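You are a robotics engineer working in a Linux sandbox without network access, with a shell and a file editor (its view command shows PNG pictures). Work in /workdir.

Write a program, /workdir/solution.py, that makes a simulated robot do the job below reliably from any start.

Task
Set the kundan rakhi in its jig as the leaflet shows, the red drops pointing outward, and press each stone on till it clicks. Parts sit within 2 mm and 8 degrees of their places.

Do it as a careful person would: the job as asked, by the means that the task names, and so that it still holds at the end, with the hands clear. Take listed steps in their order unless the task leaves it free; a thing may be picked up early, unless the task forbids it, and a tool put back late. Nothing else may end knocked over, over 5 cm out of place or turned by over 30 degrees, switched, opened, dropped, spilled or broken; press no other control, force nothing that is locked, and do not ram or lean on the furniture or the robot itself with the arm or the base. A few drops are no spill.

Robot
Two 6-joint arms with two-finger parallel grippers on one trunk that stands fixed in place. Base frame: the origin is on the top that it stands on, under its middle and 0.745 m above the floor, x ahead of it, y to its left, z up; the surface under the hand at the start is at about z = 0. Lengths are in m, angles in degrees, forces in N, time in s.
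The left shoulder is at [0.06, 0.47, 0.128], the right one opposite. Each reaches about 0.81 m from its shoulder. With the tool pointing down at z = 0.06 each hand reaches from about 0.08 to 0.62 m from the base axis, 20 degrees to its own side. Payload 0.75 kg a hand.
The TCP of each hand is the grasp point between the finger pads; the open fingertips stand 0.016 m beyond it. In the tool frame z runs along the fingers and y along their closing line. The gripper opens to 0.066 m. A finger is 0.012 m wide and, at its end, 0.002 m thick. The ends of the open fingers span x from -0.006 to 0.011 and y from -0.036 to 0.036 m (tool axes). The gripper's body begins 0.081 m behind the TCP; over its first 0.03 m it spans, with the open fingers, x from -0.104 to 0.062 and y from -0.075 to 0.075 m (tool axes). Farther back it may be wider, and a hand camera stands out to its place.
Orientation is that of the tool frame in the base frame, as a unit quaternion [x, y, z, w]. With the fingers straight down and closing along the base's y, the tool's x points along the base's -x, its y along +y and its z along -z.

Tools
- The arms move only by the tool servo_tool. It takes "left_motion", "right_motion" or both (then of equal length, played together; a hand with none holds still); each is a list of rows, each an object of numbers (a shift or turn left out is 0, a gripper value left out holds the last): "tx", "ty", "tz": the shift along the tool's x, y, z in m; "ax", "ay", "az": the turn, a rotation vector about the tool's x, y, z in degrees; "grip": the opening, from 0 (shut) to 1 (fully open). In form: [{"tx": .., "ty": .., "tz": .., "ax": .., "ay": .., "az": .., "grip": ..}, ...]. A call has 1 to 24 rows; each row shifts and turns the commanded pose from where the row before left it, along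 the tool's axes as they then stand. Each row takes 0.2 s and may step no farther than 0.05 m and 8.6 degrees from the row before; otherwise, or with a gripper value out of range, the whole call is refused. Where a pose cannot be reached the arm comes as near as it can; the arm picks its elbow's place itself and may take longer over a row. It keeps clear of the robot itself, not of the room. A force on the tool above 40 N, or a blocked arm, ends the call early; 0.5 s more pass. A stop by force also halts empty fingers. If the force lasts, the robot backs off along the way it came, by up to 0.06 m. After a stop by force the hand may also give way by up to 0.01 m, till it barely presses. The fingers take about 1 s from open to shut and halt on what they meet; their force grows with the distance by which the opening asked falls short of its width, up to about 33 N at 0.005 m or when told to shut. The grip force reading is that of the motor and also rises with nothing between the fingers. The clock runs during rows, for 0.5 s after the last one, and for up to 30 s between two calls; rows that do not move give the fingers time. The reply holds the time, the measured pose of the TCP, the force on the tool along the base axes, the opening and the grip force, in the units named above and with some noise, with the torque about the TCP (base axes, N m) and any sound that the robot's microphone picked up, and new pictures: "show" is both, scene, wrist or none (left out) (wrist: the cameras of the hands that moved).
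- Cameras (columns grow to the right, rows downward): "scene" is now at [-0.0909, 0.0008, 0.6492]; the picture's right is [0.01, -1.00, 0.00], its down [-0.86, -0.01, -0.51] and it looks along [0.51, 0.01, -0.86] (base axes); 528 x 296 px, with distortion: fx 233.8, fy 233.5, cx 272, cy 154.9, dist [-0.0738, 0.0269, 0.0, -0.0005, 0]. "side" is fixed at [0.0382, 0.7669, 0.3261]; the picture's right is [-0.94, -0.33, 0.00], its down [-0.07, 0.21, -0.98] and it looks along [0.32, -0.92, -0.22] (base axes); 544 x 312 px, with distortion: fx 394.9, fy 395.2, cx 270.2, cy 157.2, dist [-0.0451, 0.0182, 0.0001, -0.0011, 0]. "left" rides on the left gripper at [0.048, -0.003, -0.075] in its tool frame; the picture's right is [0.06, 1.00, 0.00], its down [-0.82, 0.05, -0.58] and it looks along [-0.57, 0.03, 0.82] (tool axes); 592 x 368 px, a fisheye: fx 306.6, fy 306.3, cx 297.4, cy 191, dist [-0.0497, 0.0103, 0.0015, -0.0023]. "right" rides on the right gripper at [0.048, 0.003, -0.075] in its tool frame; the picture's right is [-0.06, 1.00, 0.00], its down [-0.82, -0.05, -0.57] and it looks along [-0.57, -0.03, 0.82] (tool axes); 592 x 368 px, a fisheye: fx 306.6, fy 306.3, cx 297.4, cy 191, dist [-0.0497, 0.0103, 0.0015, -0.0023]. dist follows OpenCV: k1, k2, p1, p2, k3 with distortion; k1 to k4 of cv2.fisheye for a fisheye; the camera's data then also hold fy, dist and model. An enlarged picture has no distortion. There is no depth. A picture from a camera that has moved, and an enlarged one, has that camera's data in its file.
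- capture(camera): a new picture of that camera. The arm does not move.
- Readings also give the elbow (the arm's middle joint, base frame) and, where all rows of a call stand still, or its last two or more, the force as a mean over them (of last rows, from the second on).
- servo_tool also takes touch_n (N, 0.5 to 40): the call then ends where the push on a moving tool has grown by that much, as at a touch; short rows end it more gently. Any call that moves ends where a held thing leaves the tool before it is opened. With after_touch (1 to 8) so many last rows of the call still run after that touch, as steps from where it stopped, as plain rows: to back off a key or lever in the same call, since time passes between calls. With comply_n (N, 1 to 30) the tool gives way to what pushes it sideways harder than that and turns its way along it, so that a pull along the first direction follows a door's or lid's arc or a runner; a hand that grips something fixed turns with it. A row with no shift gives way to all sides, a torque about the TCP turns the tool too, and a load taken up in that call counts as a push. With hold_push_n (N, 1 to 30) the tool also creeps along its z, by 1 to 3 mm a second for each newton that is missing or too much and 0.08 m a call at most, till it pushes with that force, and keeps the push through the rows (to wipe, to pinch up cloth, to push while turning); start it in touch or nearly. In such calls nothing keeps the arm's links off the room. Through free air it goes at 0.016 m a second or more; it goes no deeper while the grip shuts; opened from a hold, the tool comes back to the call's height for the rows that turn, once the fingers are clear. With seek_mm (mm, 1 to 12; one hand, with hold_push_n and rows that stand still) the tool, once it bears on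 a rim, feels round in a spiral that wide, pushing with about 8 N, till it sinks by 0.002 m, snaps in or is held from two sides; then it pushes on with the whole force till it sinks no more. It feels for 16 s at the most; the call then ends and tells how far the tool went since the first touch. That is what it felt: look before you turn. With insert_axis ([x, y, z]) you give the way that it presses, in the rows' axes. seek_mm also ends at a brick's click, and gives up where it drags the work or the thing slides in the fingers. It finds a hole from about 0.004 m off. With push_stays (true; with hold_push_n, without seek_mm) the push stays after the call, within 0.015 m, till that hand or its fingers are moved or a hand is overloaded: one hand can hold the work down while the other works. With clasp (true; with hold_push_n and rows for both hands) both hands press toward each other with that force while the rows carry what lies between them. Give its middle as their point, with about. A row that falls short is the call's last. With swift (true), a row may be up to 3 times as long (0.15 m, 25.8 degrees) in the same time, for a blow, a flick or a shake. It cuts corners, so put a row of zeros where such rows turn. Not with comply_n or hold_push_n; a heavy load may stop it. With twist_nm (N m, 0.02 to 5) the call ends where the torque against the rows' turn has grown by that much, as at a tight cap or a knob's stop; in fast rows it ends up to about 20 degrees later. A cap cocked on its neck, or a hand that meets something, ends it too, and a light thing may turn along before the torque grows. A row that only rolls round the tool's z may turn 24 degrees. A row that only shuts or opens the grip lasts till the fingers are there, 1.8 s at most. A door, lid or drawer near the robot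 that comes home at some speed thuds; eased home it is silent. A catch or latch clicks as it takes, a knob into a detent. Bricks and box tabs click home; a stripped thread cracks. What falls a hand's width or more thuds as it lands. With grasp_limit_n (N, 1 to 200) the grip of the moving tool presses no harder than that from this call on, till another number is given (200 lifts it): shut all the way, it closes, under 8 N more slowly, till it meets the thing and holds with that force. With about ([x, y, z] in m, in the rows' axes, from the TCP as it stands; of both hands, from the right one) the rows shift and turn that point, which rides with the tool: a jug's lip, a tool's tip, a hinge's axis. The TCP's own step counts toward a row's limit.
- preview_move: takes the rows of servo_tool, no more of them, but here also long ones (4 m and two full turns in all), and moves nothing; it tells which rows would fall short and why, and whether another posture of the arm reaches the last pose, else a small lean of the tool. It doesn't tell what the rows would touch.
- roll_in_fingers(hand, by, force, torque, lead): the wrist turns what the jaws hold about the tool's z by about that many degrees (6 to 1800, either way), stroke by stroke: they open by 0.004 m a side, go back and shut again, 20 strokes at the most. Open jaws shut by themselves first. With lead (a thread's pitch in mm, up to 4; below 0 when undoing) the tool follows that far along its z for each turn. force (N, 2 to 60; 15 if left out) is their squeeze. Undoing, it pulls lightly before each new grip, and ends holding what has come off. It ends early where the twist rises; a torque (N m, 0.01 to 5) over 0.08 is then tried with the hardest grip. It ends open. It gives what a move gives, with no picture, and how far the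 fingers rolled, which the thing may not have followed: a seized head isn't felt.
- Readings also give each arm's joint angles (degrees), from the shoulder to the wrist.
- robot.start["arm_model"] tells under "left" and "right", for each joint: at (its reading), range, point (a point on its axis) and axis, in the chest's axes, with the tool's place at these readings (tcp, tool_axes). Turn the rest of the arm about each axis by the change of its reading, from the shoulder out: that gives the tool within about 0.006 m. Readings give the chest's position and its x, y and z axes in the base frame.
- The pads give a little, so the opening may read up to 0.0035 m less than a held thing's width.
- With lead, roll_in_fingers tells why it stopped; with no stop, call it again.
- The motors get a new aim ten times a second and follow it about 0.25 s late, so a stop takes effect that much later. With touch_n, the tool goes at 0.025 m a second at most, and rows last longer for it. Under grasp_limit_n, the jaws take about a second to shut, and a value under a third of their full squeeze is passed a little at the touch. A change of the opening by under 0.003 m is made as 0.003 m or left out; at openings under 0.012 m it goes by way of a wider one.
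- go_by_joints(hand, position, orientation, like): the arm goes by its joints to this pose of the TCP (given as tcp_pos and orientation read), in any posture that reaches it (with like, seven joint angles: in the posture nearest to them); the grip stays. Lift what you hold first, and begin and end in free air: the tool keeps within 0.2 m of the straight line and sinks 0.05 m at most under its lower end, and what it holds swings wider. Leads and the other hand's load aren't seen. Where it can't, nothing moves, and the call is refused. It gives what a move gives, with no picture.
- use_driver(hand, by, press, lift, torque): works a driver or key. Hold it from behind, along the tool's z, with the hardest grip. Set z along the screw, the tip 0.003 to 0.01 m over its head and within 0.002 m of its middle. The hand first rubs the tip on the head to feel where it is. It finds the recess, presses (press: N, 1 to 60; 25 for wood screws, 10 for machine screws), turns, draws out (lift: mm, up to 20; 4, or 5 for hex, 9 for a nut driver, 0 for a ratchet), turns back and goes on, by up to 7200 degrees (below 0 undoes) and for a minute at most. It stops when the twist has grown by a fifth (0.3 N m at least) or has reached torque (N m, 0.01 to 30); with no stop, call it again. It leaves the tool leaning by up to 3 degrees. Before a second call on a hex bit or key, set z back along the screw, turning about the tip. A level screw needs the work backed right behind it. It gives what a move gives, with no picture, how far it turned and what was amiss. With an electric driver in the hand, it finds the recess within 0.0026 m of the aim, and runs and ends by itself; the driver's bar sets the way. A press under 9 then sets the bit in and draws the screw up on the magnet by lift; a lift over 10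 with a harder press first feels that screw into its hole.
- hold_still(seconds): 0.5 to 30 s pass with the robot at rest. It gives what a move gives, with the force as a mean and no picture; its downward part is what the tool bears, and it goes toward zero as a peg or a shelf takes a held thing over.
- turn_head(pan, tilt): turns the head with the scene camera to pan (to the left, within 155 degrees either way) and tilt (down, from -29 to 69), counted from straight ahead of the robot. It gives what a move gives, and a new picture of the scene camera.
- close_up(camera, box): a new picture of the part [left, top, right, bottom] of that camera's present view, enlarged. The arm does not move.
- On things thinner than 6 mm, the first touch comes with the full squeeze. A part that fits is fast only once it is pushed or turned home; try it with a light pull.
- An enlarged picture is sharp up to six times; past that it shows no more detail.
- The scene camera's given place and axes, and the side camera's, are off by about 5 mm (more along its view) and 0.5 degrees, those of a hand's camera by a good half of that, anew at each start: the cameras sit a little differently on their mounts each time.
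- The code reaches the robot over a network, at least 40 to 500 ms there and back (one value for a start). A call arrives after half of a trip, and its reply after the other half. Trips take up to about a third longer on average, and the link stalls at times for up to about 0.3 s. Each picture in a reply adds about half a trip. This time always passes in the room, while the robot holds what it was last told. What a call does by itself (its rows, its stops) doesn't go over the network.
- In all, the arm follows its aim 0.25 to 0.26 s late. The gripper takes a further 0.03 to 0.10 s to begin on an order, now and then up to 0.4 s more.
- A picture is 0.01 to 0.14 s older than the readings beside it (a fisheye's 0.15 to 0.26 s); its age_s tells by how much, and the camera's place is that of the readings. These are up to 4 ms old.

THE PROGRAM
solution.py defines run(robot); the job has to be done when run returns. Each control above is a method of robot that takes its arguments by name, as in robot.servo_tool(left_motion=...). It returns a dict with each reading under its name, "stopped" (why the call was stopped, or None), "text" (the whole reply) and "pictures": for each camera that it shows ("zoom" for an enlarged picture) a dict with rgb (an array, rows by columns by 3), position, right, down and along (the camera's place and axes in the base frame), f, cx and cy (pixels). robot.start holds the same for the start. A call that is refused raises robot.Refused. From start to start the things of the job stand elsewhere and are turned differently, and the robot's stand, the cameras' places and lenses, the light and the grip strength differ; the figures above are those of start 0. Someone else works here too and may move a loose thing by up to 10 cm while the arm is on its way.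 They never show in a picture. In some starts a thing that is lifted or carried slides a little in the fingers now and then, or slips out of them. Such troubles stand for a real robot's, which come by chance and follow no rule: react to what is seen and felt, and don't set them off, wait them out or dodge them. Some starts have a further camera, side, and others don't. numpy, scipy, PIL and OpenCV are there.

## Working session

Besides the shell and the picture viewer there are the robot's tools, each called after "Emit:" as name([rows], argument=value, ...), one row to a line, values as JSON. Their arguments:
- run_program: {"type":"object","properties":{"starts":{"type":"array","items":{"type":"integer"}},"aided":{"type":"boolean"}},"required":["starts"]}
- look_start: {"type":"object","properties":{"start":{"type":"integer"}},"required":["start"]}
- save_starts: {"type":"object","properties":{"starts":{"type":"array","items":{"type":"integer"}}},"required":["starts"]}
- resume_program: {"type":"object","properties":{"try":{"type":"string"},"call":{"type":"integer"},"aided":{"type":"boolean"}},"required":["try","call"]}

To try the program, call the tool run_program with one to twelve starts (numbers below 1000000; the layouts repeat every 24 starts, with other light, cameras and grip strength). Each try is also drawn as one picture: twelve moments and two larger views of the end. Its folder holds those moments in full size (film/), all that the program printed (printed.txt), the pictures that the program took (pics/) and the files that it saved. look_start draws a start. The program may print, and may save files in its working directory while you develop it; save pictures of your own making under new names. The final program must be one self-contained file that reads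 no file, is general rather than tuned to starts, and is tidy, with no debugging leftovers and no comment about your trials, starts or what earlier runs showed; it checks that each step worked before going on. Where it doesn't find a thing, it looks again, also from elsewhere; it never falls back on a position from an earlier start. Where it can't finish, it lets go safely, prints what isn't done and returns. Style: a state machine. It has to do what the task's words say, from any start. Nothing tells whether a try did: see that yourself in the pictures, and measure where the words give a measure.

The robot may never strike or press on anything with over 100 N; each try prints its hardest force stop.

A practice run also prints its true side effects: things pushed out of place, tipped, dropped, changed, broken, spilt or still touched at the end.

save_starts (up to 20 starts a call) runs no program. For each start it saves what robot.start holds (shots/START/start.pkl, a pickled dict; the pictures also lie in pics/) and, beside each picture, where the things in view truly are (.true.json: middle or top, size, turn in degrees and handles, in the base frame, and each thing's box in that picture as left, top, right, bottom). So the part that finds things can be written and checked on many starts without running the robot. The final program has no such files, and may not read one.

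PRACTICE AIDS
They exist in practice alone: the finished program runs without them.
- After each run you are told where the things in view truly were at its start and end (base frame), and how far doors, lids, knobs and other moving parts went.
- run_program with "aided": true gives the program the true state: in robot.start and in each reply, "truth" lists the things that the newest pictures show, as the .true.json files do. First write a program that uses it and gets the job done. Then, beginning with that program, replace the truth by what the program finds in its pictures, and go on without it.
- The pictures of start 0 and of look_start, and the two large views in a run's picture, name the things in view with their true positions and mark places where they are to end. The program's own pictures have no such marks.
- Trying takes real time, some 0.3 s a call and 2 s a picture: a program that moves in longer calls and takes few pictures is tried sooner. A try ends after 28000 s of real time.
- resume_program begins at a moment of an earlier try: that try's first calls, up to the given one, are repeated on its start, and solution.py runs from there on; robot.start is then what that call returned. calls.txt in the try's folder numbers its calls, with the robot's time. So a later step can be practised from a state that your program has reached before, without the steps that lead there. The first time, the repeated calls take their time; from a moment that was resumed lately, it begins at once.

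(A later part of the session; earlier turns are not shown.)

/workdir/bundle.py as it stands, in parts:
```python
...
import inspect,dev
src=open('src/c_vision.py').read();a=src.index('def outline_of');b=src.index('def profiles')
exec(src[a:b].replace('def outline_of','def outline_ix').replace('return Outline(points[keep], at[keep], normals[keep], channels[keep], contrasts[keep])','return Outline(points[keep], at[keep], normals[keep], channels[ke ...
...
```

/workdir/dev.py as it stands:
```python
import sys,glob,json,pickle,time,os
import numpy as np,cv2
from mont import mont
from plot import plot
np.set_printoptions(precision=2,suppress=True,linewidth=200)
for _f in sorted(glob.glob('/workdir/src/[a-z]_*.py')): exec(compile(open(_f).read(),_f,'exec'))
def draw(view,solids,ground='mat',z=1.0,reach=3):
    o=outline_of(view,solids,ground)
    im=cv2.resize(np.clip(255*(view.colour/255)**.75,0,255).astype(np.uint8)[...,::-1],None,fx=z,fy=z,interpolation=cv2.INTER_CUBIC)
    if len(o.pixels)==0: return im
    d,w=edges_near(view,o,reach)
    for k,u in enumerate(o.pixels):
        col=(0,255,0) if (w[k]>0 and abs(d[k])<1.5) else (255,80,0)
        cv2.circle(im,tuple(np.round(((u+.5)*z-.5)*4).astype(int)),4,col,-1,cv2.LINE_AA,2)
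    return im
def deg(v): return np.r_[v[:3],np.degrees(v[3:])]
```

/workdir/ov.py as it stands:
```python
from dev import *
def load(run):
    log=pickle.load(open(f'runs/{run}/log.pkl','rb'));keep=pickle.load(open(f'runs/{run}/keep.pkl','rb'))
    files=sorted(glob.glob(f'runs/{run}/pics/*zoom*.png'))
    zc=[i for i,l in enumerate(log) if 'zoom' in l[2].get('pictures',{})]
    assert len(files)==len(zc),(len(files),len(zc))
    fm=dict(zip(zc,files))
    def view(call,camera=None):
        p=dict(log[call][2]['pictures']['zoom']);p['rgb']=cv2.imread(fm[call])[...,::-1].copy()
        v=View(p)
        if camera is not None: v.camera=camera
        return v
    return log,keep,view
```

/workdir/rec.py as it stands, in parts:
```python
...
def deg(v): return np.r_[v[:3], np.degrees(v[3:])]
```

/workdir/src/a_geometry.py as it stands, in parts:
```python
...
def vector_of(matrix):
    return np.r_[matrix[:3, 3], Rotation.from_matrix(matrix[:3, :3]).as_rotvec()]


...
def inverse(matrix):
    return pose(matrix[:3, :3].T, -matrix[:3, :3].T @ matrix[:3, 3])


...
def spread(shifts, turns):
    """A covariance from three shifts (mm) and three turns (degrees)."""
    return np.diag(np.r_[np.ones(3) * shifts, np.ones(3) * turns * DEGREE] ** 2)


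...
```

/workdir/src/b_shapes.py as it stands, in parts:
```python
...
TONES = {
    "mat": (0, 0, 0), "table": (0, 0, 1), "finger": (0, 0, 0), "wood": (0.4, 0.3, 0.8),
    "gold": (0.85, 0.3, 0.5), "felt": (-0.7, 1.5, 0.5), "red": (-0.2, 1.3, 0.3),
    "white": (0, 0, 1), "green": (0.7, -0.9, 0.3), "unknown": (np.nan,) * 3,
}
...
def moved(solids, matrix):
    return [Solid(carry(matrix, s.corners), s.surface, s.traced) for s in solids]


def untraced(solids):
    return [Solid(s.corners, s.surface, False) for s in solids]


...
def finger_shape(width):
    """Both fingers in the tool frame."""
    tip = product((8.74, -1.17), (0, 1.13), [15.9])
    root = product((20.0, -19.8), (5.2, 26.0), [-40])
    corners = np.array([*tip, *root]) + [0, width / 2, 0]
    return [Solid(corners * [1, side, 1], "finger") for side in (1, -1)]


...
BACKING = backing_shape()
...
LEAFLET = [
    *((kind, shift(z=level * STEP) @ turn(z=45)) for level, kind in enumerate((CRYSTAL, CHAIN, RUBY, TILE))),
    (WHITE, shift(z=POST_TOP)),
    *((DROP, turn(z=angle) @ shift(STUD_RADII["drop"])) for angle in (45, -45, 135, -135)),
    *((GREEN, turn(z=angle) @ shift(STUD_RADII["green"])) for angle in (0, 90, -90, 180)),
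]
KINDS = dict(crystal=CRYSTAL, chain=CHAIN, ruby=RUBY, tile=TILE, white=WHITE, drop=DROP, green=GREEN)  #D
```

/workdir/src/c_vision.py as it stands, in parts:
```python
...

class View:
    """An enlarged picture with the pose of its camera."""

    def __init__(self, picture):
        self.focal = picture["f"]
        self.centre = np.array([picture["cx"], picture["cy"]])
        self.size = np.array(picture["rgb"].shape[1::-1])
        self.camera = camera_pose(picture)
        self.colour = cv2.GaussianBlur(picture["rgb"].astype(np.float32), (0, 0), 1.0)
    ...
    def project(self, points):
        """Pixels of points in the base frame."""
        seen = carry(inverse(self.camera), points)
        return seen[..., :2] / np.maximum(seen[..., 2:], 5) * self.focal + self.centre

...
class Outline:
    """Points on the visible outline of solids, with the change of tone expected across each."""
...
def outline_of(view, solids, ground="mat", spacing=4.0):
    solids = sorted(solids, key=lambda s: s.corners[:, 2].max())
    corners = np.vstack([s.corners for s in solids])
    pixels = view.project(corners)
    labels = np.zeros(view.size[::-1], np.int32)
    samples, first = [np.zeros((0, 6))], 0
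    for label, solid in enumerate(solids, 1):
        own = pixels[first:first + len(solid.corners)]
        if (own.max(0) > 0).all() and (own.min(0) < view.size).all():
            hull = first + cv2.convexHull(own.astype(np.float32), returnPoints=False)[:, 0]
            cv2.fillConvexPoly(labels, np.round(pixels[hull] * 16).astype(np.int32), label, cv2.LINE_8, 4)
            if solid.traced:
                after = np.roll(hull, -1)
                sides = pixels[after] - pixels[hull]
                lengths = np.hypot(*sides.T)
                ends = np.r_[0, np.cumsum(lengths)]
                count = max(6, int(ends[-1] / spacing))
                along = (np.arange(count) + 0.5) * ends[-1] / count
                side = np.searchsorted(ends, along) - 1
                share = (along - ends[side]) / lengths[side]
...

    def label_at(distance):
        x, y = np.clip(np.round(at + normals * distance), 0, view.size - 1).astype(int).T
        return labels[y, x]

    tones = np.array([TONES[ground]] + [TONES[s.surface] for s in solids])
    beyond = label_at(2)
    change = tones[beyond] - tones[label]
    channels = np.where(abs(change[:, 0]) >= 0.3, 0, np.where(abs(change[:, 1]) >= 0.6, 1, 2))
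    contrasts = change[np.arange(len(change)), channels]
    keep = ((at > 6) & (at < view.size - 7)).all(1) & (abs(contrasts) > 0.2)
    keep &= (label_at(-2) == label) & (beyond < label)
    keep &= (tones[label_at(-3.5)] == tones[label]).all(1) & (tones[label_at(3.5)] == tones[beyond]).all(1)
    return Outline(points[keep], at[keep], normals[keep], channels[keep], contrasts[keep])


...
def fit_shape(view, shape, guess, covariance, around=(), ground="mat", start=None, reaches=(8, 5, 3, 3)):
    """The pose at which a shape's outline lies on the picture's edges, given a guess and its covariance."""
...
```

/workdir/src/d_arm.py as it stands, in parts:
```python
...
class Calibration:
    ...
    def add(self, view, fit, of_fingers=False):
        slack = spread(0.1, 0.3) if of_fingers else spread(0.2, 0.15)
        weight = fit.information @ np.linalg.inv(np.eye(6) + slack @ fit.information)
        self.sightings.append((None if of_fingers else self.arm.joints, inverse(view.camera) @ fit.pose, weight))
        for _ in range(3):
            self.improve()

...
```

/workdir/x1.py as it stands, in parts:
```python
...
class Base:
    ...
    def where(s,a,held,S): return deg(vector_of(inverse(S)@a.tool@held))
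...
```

View /workdir/pics/v1.png

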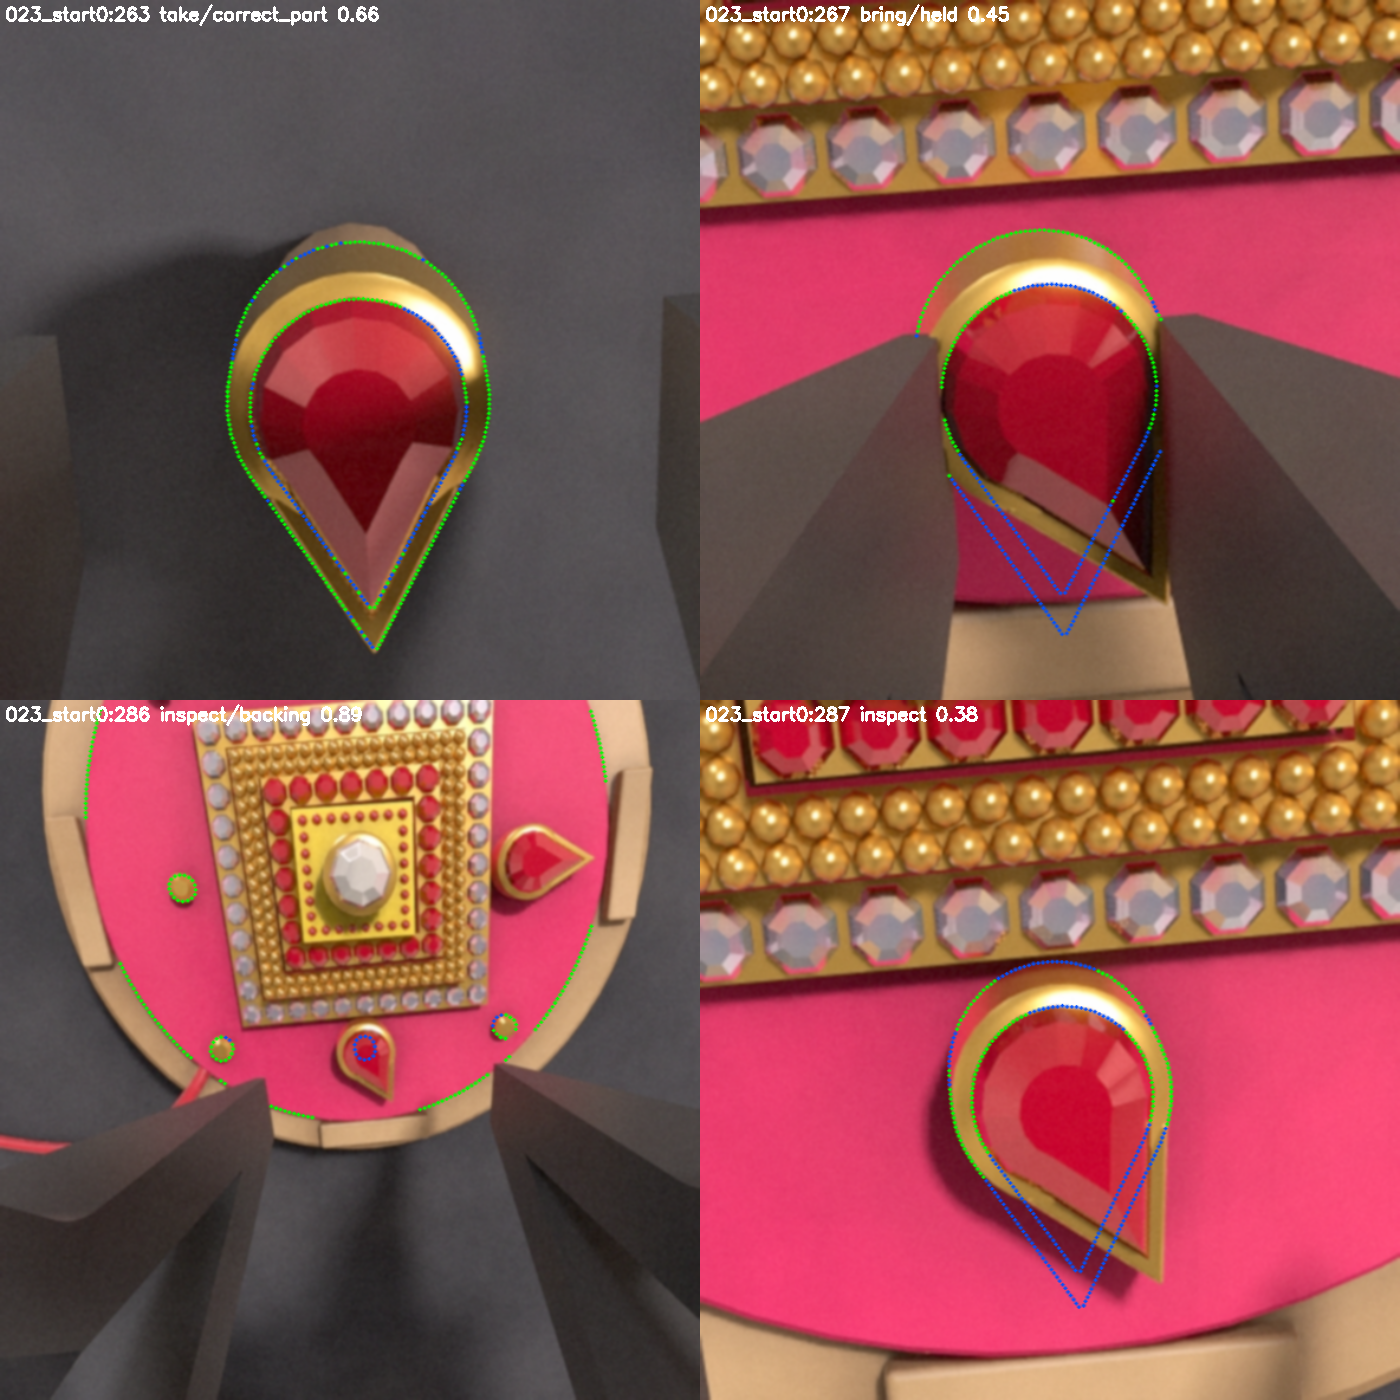

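```bash
cd /workdir && cp -r src old/src_023 && python3 - <<'E'
import re
p='src/c_vision.py';s=open(p).read()
s=s.replace('''    labels = np.zeros(view.size[::-1], np.int32)
    samples, first''','''    labels = np.zeros(view.size[::-1], np.int32)
    felt_heights = np.full(view.size[::-1], -1000, np.float32)
    samples, first''')
s=s.replace('''            cv2.fillConvexPoly(labels, np.round(pixels[hull] * 16).astype(np.int32), label, cv2.LINE_8, 4)
''','''            polygon = np.round(pixels[hull] * 16).astype(np.int32)
            cv2.fillConvexPoly(labels, polygon, label, cv2.LINE_8, 4)
            if solid.surface == "felt":
                cv2.fillConvexPoly(felt_heights, polygon, solid.corners[:, 2].min(), cv2.LINE_8, 4)
''')
old=s[s.index('    def label_at(distance):'):s.index('    return Outline(points[keep]')]
new='''    def across(image, distance):
        x, y = np.clip(np.round(at + normals * distance), 0, view.size - 1).astype(int).T
        return image[y, x]

    def tone_of(labelled, distance):
        """Gold that glares looks white."""
        glares = (tones[labelled] == TONES["gold"]).all(1) & (across(view.colour, distance).min(1) > GLARE)
        return np.where(glares[:, None], TONES["white"], tones[labelled])

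    tones = np.array([TONES[ground]] + [TONES[s.surface] for s in solids])
    beyond = across(labels, 2)
    change = tone_of(beyond, 2.5) - tone_of(label, -2.5)
    channels = np.where(abs(change[:, 0]) >= 0.3, 0, np.where(abs(change[:, 1]) >= 0.6, 1, 2))
    contrasts = change[np.arange(len(change)), channels]
    keep = ((at > 6) & (at < view.size - 7)).all(1) & (abs(contrasts) > 0.2)
    keep &= (across(labels, -2) == label) & (beyond < label) & (across(felt_heights, 0) < points[:, 2] + 1.5)
    for distance, labelled in ((-3.5, label), (3.5, beyond)):
        keep &= (tones[across(labels, distance)] == tones[labelled]).all(1)
'''
s=s.replace(old,new)
s=s.replace('''class View:''','''GLARE = 150


class View:''',1)
open(p,'w').write(s)
E
cat > t2.py <<'E'
from ov import *
import sys
def ctx(k):
    kind=[K for K in KINDS.values() if K.name==k['kind']][0]
    built=[s for kk,se in LEAFLET[:k['step']] for s in moved(kk.shape,se)]
    return kind,built,moved(finger_shape(k['width']),k['tool'])
if __name__=='__main__':
  for run in sys.argv[2:]:
    log,keep,view=load(run);seen=set()
    for k in keep:
        if not any(k['tag'].endswith(t) for t in sys.argv[1].split(',')) or k['call'] in seen: continue
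        seen.add(k['call'])
        if 'step' not in k: continue
        kind,built,fing=ctx(k)
        v=view(k['call'],k['camera'])
        cov={'locate':spread(18,(.5,.5,90)),'inspect':spread(2,(2,2,5)),'held':spread(1,2)}.get(k['tag'].split('/')[-1],spread(2,(.5,.5,3)))
        f=fit_shape(v,kind.shape,k['guess'],cov,fing+moved(BACKING+built,k['backing']),start=k['pose'])
        print(run[4:],k['call'],k['tag'],kind.name[:7],deg(vector_of(inverse(k['guess'])@k['pose'])),'->',deg(vector_of(inverse(k['guess'])@f.pose)),round(k['support'],2),'->',round(f.support,2))
E
python3 t2.py inspect 023_start0 023_start8;python3 t2.py locate,correct_part 023_start4 | head -8; python3 t2.py locate 023_start13; python3 t2.py held,locate 023_start0
```

```text
start0 73 inspect crystal [ 0.13  0.13  0.07  0.08 -0.51  0.14] -> [ 0.13  0.13  0.07  0.08 -0.5   0.14] 0.55 -> 0.56
start0 102 inspect ball ch [ 0.09  0.67 -0.14 -0.02 -1.31 -0.36] -> [ 0.15  0.7  -0.34 -0.   -1.46 -0.37] 0.57 -> 0.62
start0 134 inspect ruby bo [-0.09 -0.2  -0.44  0.27 -0.54  0.11] -> [-0.1  -0.2  -0.44  0.26 -0.55  0.11] 0.78 -> 0.78
start0 159 inspect centre  [ 0.04 -0.07 -0.62 -0.18 -0.68 -0.28] -> [ 0.04 -0.07 -0.62 -0.16 -0.68 -0.27] 0.97 -> 0.97
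start0 218 inspect white s [-0.23 -0.27  0.99  1.35 -1.71 -0.27] -> [-0.29 -0.33  1.12  1.22 -1.63 -0.24] 0.58 -> 0.59
start0 255 inspect red dro [-0.31 -0.    0.59 -0.05  0.45 -0.35] -> [-0.31 -0.    0.59 -0.06  0.43 -0.35] 0.84 -> 0.84
start0 287 inspect red dro [-0.23 -0.01  1.04  0.23 -0.57  1.72] -> [-0.22 -0.    1.03  0.28 -0.6   4.6 ] 0.38 -> 0.44
start0 338 inspect red dro [-0.27 -0.06  0.66 -0.55  3.08  2.19] -> [-0.29 -0.07  0.54 -0.65  2.84  2.31] 0.61 -> 0.62
start0 388 inspect red dro [-0.04 -0.02  0.24 -0.13  2.54  0.54] -> [-0.04 -0.02  0.23 -0.14  2.53  0.54] 0.85 -> 0.85
start0 417 inspect green s [-0.12  0.23  0.73 -0.28 -0.18  0.41] -> [-0.12  0.22  0.73 -0.28 -0.18  0.37] 0.61 -> 0.61
start0 452 inspect green s [-0.06  0.01  0.27 -1.04  0.62  0.74] -> [-0.07  0.01  0.28 -1.03  0.68  0.69] 0.36 -> 0.36
start0 480 inspect green s [-0.4  -0.36  0.81 -0.22  0.17 -0.37] -> [-0.4  -0.36  0.8  -0.25  0.18 -0.39] 0.71 -> 0.71
start0 518 inspect green s [-0.48 -0.14  0.6   1.39  0.17 -0.12] -> [-0.48 -0.14  0.61  1.47  0.15 -0.23] 0.55 -> 0.55
start8 60 inspect crystal [-0.31 -0.19  0.19  0.44 -0.1  -0.01] -> [-0.31 -0.2   0.19  0.44 -0.1  -0.  ] 0.64 -> 0.66
start8 91 inspect ball ch [-0.35 -1.48  2.31 -1.78 -0.3  -0.25] -> [-0.35 -1.48  2.31 -1.75 -0.29 -0.25] 0.56 -> 0.56
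start4 39 locate crystal [ 2.52  3.58 -2.94 -0.55 -0.1   0.14] -> [ 2.5   3.5  -2.91 -0.35 -0.14  0.21] 0.37 -> 0.47
start4 41 locate crystal [ 3.56  2.05  3.14 -0.07 -0.12 -0.65] -> [ 3.51  1.84  3.55 -0.04 -0.11 -0.37] 0.48 -> 0.54
start4 43 take/correct_part crystal [-0.81 -1.08  0.97 -0.21 -0.75  0.97] -> [-1.08 -1.48  2.06 -0.36 -0.6   0.99] 0.39 -> 0.74
start4 45 locate crystal [-0.42  0.9  -1.54  0.36  0.07  1.15] -> [-0.32  1.33 -2.15  0.18  0.09  1.11] 0.36 -> 0.52
start4 47 locate crystal [ 0.2  -1.71  3.38 -0.09 -0.11  0.6 ] -> [ 0.16 -1.77  3.5  -0.06 -0.08  0.7 ] 0.46 -> 0.57
start4 49 take/correct_part crystal [-0.24  1.34  1.65 -0.75 -0.05  0.22] -> [-0.26  0.95  1.69 -0.21 -0.22  0.21] 0.3 -> 0.4
start4 51 locate crystal [-0.73  2.15 -2.45 -0.38 -0.33  0.45] -> [-0.74  1.91 -2.43 -0.48 -0.25  0.55] 0.35 -> 0.47
start4 53 locate crystal [ 0.43 -0.1   4.05 -0.09 -0.14 -0.39] -> [ 0.39 -0.25  4.37 -0.05 -0.11 -0.17] 0.44 -> 0.53
start13 38 locate crystal [ 0.07  6.43 -0.83 -0.31 -0.06  0.09] -> [-0.04  6.05 -0.26 -0.69 -0.09  0.04] 0.45 -> 0.58
start13 40 locate crystal [ 1.37  4.69  4.32  0.09 -0.15 -0.12] -> [ 1.41  5.14  3.59  0.09 -0.14 -0.19] 0.38 -> 0.54
start13 77 locate crystal [ 0.74 16.37 -2.64  0.02  0.   45.13] -> [ 1.3  16.34 -3.03  0.01  0.   45.19] 0.03 -> 0.05
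start13 79 locate crystal [ -5.92 -36.88  15.39  -0.01   0.    19.56] -> [ -6.88 -36.71  17.56  -0.01  -0.    19.46] 0.03 -> 0.04
start13 88 locate crystal [-3.77 -0.78  1.19 -0.01 -0.01 -0.13] -> [-3.77 -0.8   1.21 -0.   -0.   -0.17] 0.21 -> 0.22
start13 90 locate crystal [-5.03  0.98  0.81  0.02 -0.02  0.18] -> [-4.99  0.7   1.24  0.03 -0.04  0.1 ] 0.21 -> 0.21
start13 100 locate crystal [-0.18  7.88 -2.44  0.03 -0.   78.19] -> [ 0.02  7.84 -4.24 -0.03 -0.   78.08] 0.07 -> 0.08
start13 102 locate crystal [-8.65 39.94  3.24 -0.01 -0.   25.67] -> [-8.72 39.99  3.38 -0.03 -0.02 26.  ] 0.1 -> 0.18
start13 113 locate crystal [-10.99  17.6  -10.27   0.06  -0.01  -0.16] -> [-10.99  17.61 -10.27   0.07  -0.04  -0.18] 0.28 -> 0.28
start13 115 locate crystal [ -2.39 -47.46  12.49  -0.01   0.01   0.04] -> [ -2.51 -47.36  11.8   -0.    -0.02  -0.17] 0.25 -> 0.26
start13 126 locate crystal [-17.06 -14.2   33.81   0.13  -0.04  89.96] -> [-17.05 -14.2   33.79   0.13  -0.04  89.96] 0.13 -> 0.13
start13 128 locate crystal [-23.8  -19.77  46.47   0.     0.    64.8 ] -> [-23.96 -19.93  43.76  -0.     0.01  63.91] 0.03 -> 0.02
start13 138 locate crystal [-16.98  22.87  -3.65  -0.03   0.01   0.61] -> [-17.17  22.79  -3.92  -0.04   0.04   1.29] 0.07 -> 0.08
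start13 140 locate crystal [50.17  1.46  5.01 -0.01 -0.02 84.83] -> [48.91  0.65  6.88 -0.01 -0.   86.24] 0.16 -> 0.17
start13 149 locate crystal [15.   16.27  0.38  0.02 -0.   67.67] -> [14.94 16.31  0.45  0.02 -0.01 67.78] 0.04 -> 0.04
start13 151 locate crystal [56.09 20.29 -6.92  0.   -0.   -1.35] -> [ 42.08  17.08  10.65  -0.    -0.   -10.93] 0.04 -> 0.05
start13 160 locate crystal [-13.15 -15.24  -0.49   0.01  -0.02   4.74] -> [-13.25 -15.24  -0.38   0.01  -0.01   4.71] 0.04 -> 0.04
start13 162 locate crystal [-29.86 -20.64  -0.94   0.     0.     9.28] -> [-29.28 -20.41  -1.88   0.     0.    11.17] 0.06 -> 0.07
start13 171 locate crystal [-11.58 -13.89   3.5    0.    -0.    -0.07] -> [-12.68 -13.65   4.39  -0.     0.    -0.08] 0.07 -> 0.07
start13 173 locate crystal [25.2  19.5  -0.21 -0.01  0.01  0.94] -> [25.74 19.6   1.23  0.01  0.03 -1.68] 0.05 -> 0.05
start13 183 locate crystal [-16.5    1.96  -0.04   0.     0.09  -0.13] -> [-16.5    1.96  -0.07   0.01   0.09  -0.13] 0.21 -> 0.21
start13 185 locate crystal [-45.09   2.71  12.63   0.06  -0.     0.55] -> [-45.07   2.73  12.58   0.05  -0.     0.49] 0.29 -> 0.28
start13 195 locate crystal [-14.83   8.71  -2.69   0.02  -0.    43.04] -> [-14.89   8.7   -5.05   0.01  -0.01  43.06] 0.02 -> 0.03
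start13 197 locate crystal [ 12.45 -17.42  12.83   0.     0.01   0.01] -> [ 14.29 -16.68   9.22   0.     0.01  -0.02] 0.12 -> 0.14
start0 39 locate crystal [ 4.49 -0.55  0.29 -0.19  0.46 -0.14] -> [ 4.49 -0.55  0.29 -0.18  0.46 -0.13] 0.67 -> 0.67
start0 61 bring/held crystal [-0.05  0.27  0.22 -0.08 -0.25 -0.06] -> [-0.05  0.27  0.21 -0.06 -0.27 -0.06] 0.64 -> 0.64
start0 75 locate ball ch [ 4.14  0.98  0.38 -0.06 -0.28 -0.15] -> [ 4.13  0.98  0.38 -0.06 -0.28 -0.14] 0.6 -> 0.6
start0 85 bring/held ball ch [-0.16 -0.13 -0.14  0.18 -0.18  0.45] -> [-0.17 -0.13 -0.12  0.2  -0.15  0.46] 0.73 -> 0.73
start0 104 locate ruby bo [ 5.31 -0.46 -0.41 -0.07  0.15 -0.11] -> [ 5.31 -0.46 -0.41 -0.05  0.16 -0.1 ] 0.81 -> 0.81
start0 122 bring/held ruby bo [-0.09  0.39 -0.    0.11 -0.01  0.39] -> [-0.09  0.39 -0.    0.11 -0.02  0.39] 0.68 -> 0.68
start0 136 locate centre  [ 2.45 -0.07  0.8  -0.05  0.25  0.33] -> [ 2.45 -0.07  0.8  -0.05  0.23  0.34] 0.9 -> 0.91
start0 146 bring/held centre  [ 0.01 -0.02  0.03 -0.1   0.05  0.19] -> [ 0.01 -0.02  0.03 -0.08  0.05  0.2 ] 0.86 -> 0.86
start0 190 locate white s [-2.55 -0.42  0.96  0.04 -0.12  0.29] -> [-2.55 -0.42  0.97  0.04 -0.13  0.26] 0.84 -> 0.9
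start0 202 bring/held white s [-0.11 -0.6  -1.6  -0.04  0.09 -0.05] -> [-0.1  -0.59 -1.62 -0.03  0.08 -0.05] 0.61 -> 0.6
start0 220 locate red dro [-3.63  0.18  1.08  0.    0.01  0.59] -> [-3.63  0.17  1.09  0.02  0.02  0.61] 0.92 -> 0.95
start0 238 bring/held red dro [-0.47  0.17  0.07  0.18 -0.57 -1.09] -> [-0.47  0.16  0.07  0.18 -0.57 -1.09] 0.84 -> 0.84
start0 257 locate red dro [-3.89  0.58  0.51  0.01 -0.01  0.89] -> [-3.89  0.58  0.5   0.02 -0.01  0.89] 0.69 -> 0.75
start0 267 bring/held red dro [-0.13 -0.25 -0.89 -3.44 -0.22 -0.18] -> [-0.14 -0.25 -0.87 -3.34 -0.13  0.34] 0.45 -> 0.53
start0 290 locate red dro [-3.48 -0.03  1.19 -0.02  0.12 -1.11] -> [-3.52 -0.04  1.    0.01  0.13 -1.09] 0.64 -> 0.72
start0 314 bring/held red dro [-0.29  0.14 -0.13  0.46  2.04 -0.26] -> [-0.26  0.18 -0.16  0.8   1.56 -0.41] 0.56 -> 0.54
start0 341 locate red dro [-2.28 -0.12  0.84 -0.1   0.17  0.11] -> [-2.32 -0.12  0.74 -0.06  0.12  0.12] 0.83 -> 0.85
start0 364 bring/held red dro [-0.27 -0.27  0.72  1.74  4.83  0.46] -> [-0.25 -0.27  0.74  1.74  4.83  0.44] 0.62 -> 0.61
start0 392 locate green s [-3.35 -0.55  0.31  0.26  0.29 -1.13] -> [-3.35 -0.55  0.31  0.27  0.29 -1.06] 0.87 -> 0.87
start0 403 bring/held green s [ 0.38 -0.45  0.03 -0.96 -0.97 -0.24] -> [ 0.38 -0.45  0.03 -0.96 -0.97 -0.25] 0.58 -> 0.58
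start0 420 locate green s [-3.32  0.17  0.55 -0.16  0.08  1.03] -> [-3.32  0.17  0.55 -0.15  0.11  0.36] 0.83 -> 0.89
start0 434 bring/held green s [-0.36 -0.17 -2.24 -0.32  1.05  0.03] -> [-0.36 -0.17 -2.24 -0.33  1.04  0.04] 0.64 -> 0.63
start0 454 locate green s [-2.31  0.74  0.07 -0.39  0.26 -0.1 ] -> [-2.32  0.74  0.09 -0.38  0.26 -0.43] 0.85 -> 0.85
start0 465 bring/held green s [-0.19 -0.36  0.76 -0.33 -0.39 -0.4 ] -> [-0.18 -0.36  0.75 -0.29 -0.35 -0.33] 0.68 -> 0.68
start0 482 locate green s [-2.99 -0.3   0.81 -0.28  0.04 -0.44] -> [-2.99 -0.33  0.91 -0.28  0.03 -0.5 ] 0.62 -> 0.63
start0 494 bring/held green s [-0.41 -0.3  -0.13 -0.02 -0.45  0.36] -> [-0.41 -0.3  -0.13 -0.02 -0.46  0.35] 0.65 -> 0.65
```

```bash
cd /workdir && cat > v2.py <<'E'
from t2 import *
ims=[]
for spec in sys.argv[1:]:
    run,call,*n=spec.split(':');call=int(call);n=int(n[0]) if n else 0
    log,keep,view=load(run)
    k=[k for k in keep if k['call']==call][n]
    kind,built,fing=ctx(k)
    v=view(call,k['camera'])
    cov={'locate':spread(18,(.5,.5,90)),'inspect':spread(2,(2,2,5)),'held':spread(1,2)}.get(k['tag'].split('/')[-1],spread(2,(.5,.5,3)))
    ar=fing+moved(BACKING+built,k['backing'])
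    f=fit_shape(v,kind.shape,k['guess'],cov,ar,start=k['pose'])
    sh=moved(kind.shape,f.pose)
    px=v.project(np.vstack([s.corners for s in sh]));c=(px.max(0)+px.min(0))/2;h=np.ptp(px,axis=0).max()/2*1.12
    z=350/h
    im=draw(v,sh+untraced(ar),z=z)
    im=cv2.getRectSubPix(im,(700,700),tuple(c*z))
    cv2.putText(im,f"{spec} {k['tag']} {f.support:.2f}",(5,20),0,.6,(255,255,255),2)
    ims.append(im)
while len(ims)%2: ims.append(ims[0]*0)
cv2.imwrite('pics/v1.png',np.vstack([np.hstack(ims[i:i+2]) for i in range(0,len(ims),2)]))
E
python3 v2.py 023_start4:49 023_start4:39 023_start0:452 023_start8:91
```

```text
(no output)
```

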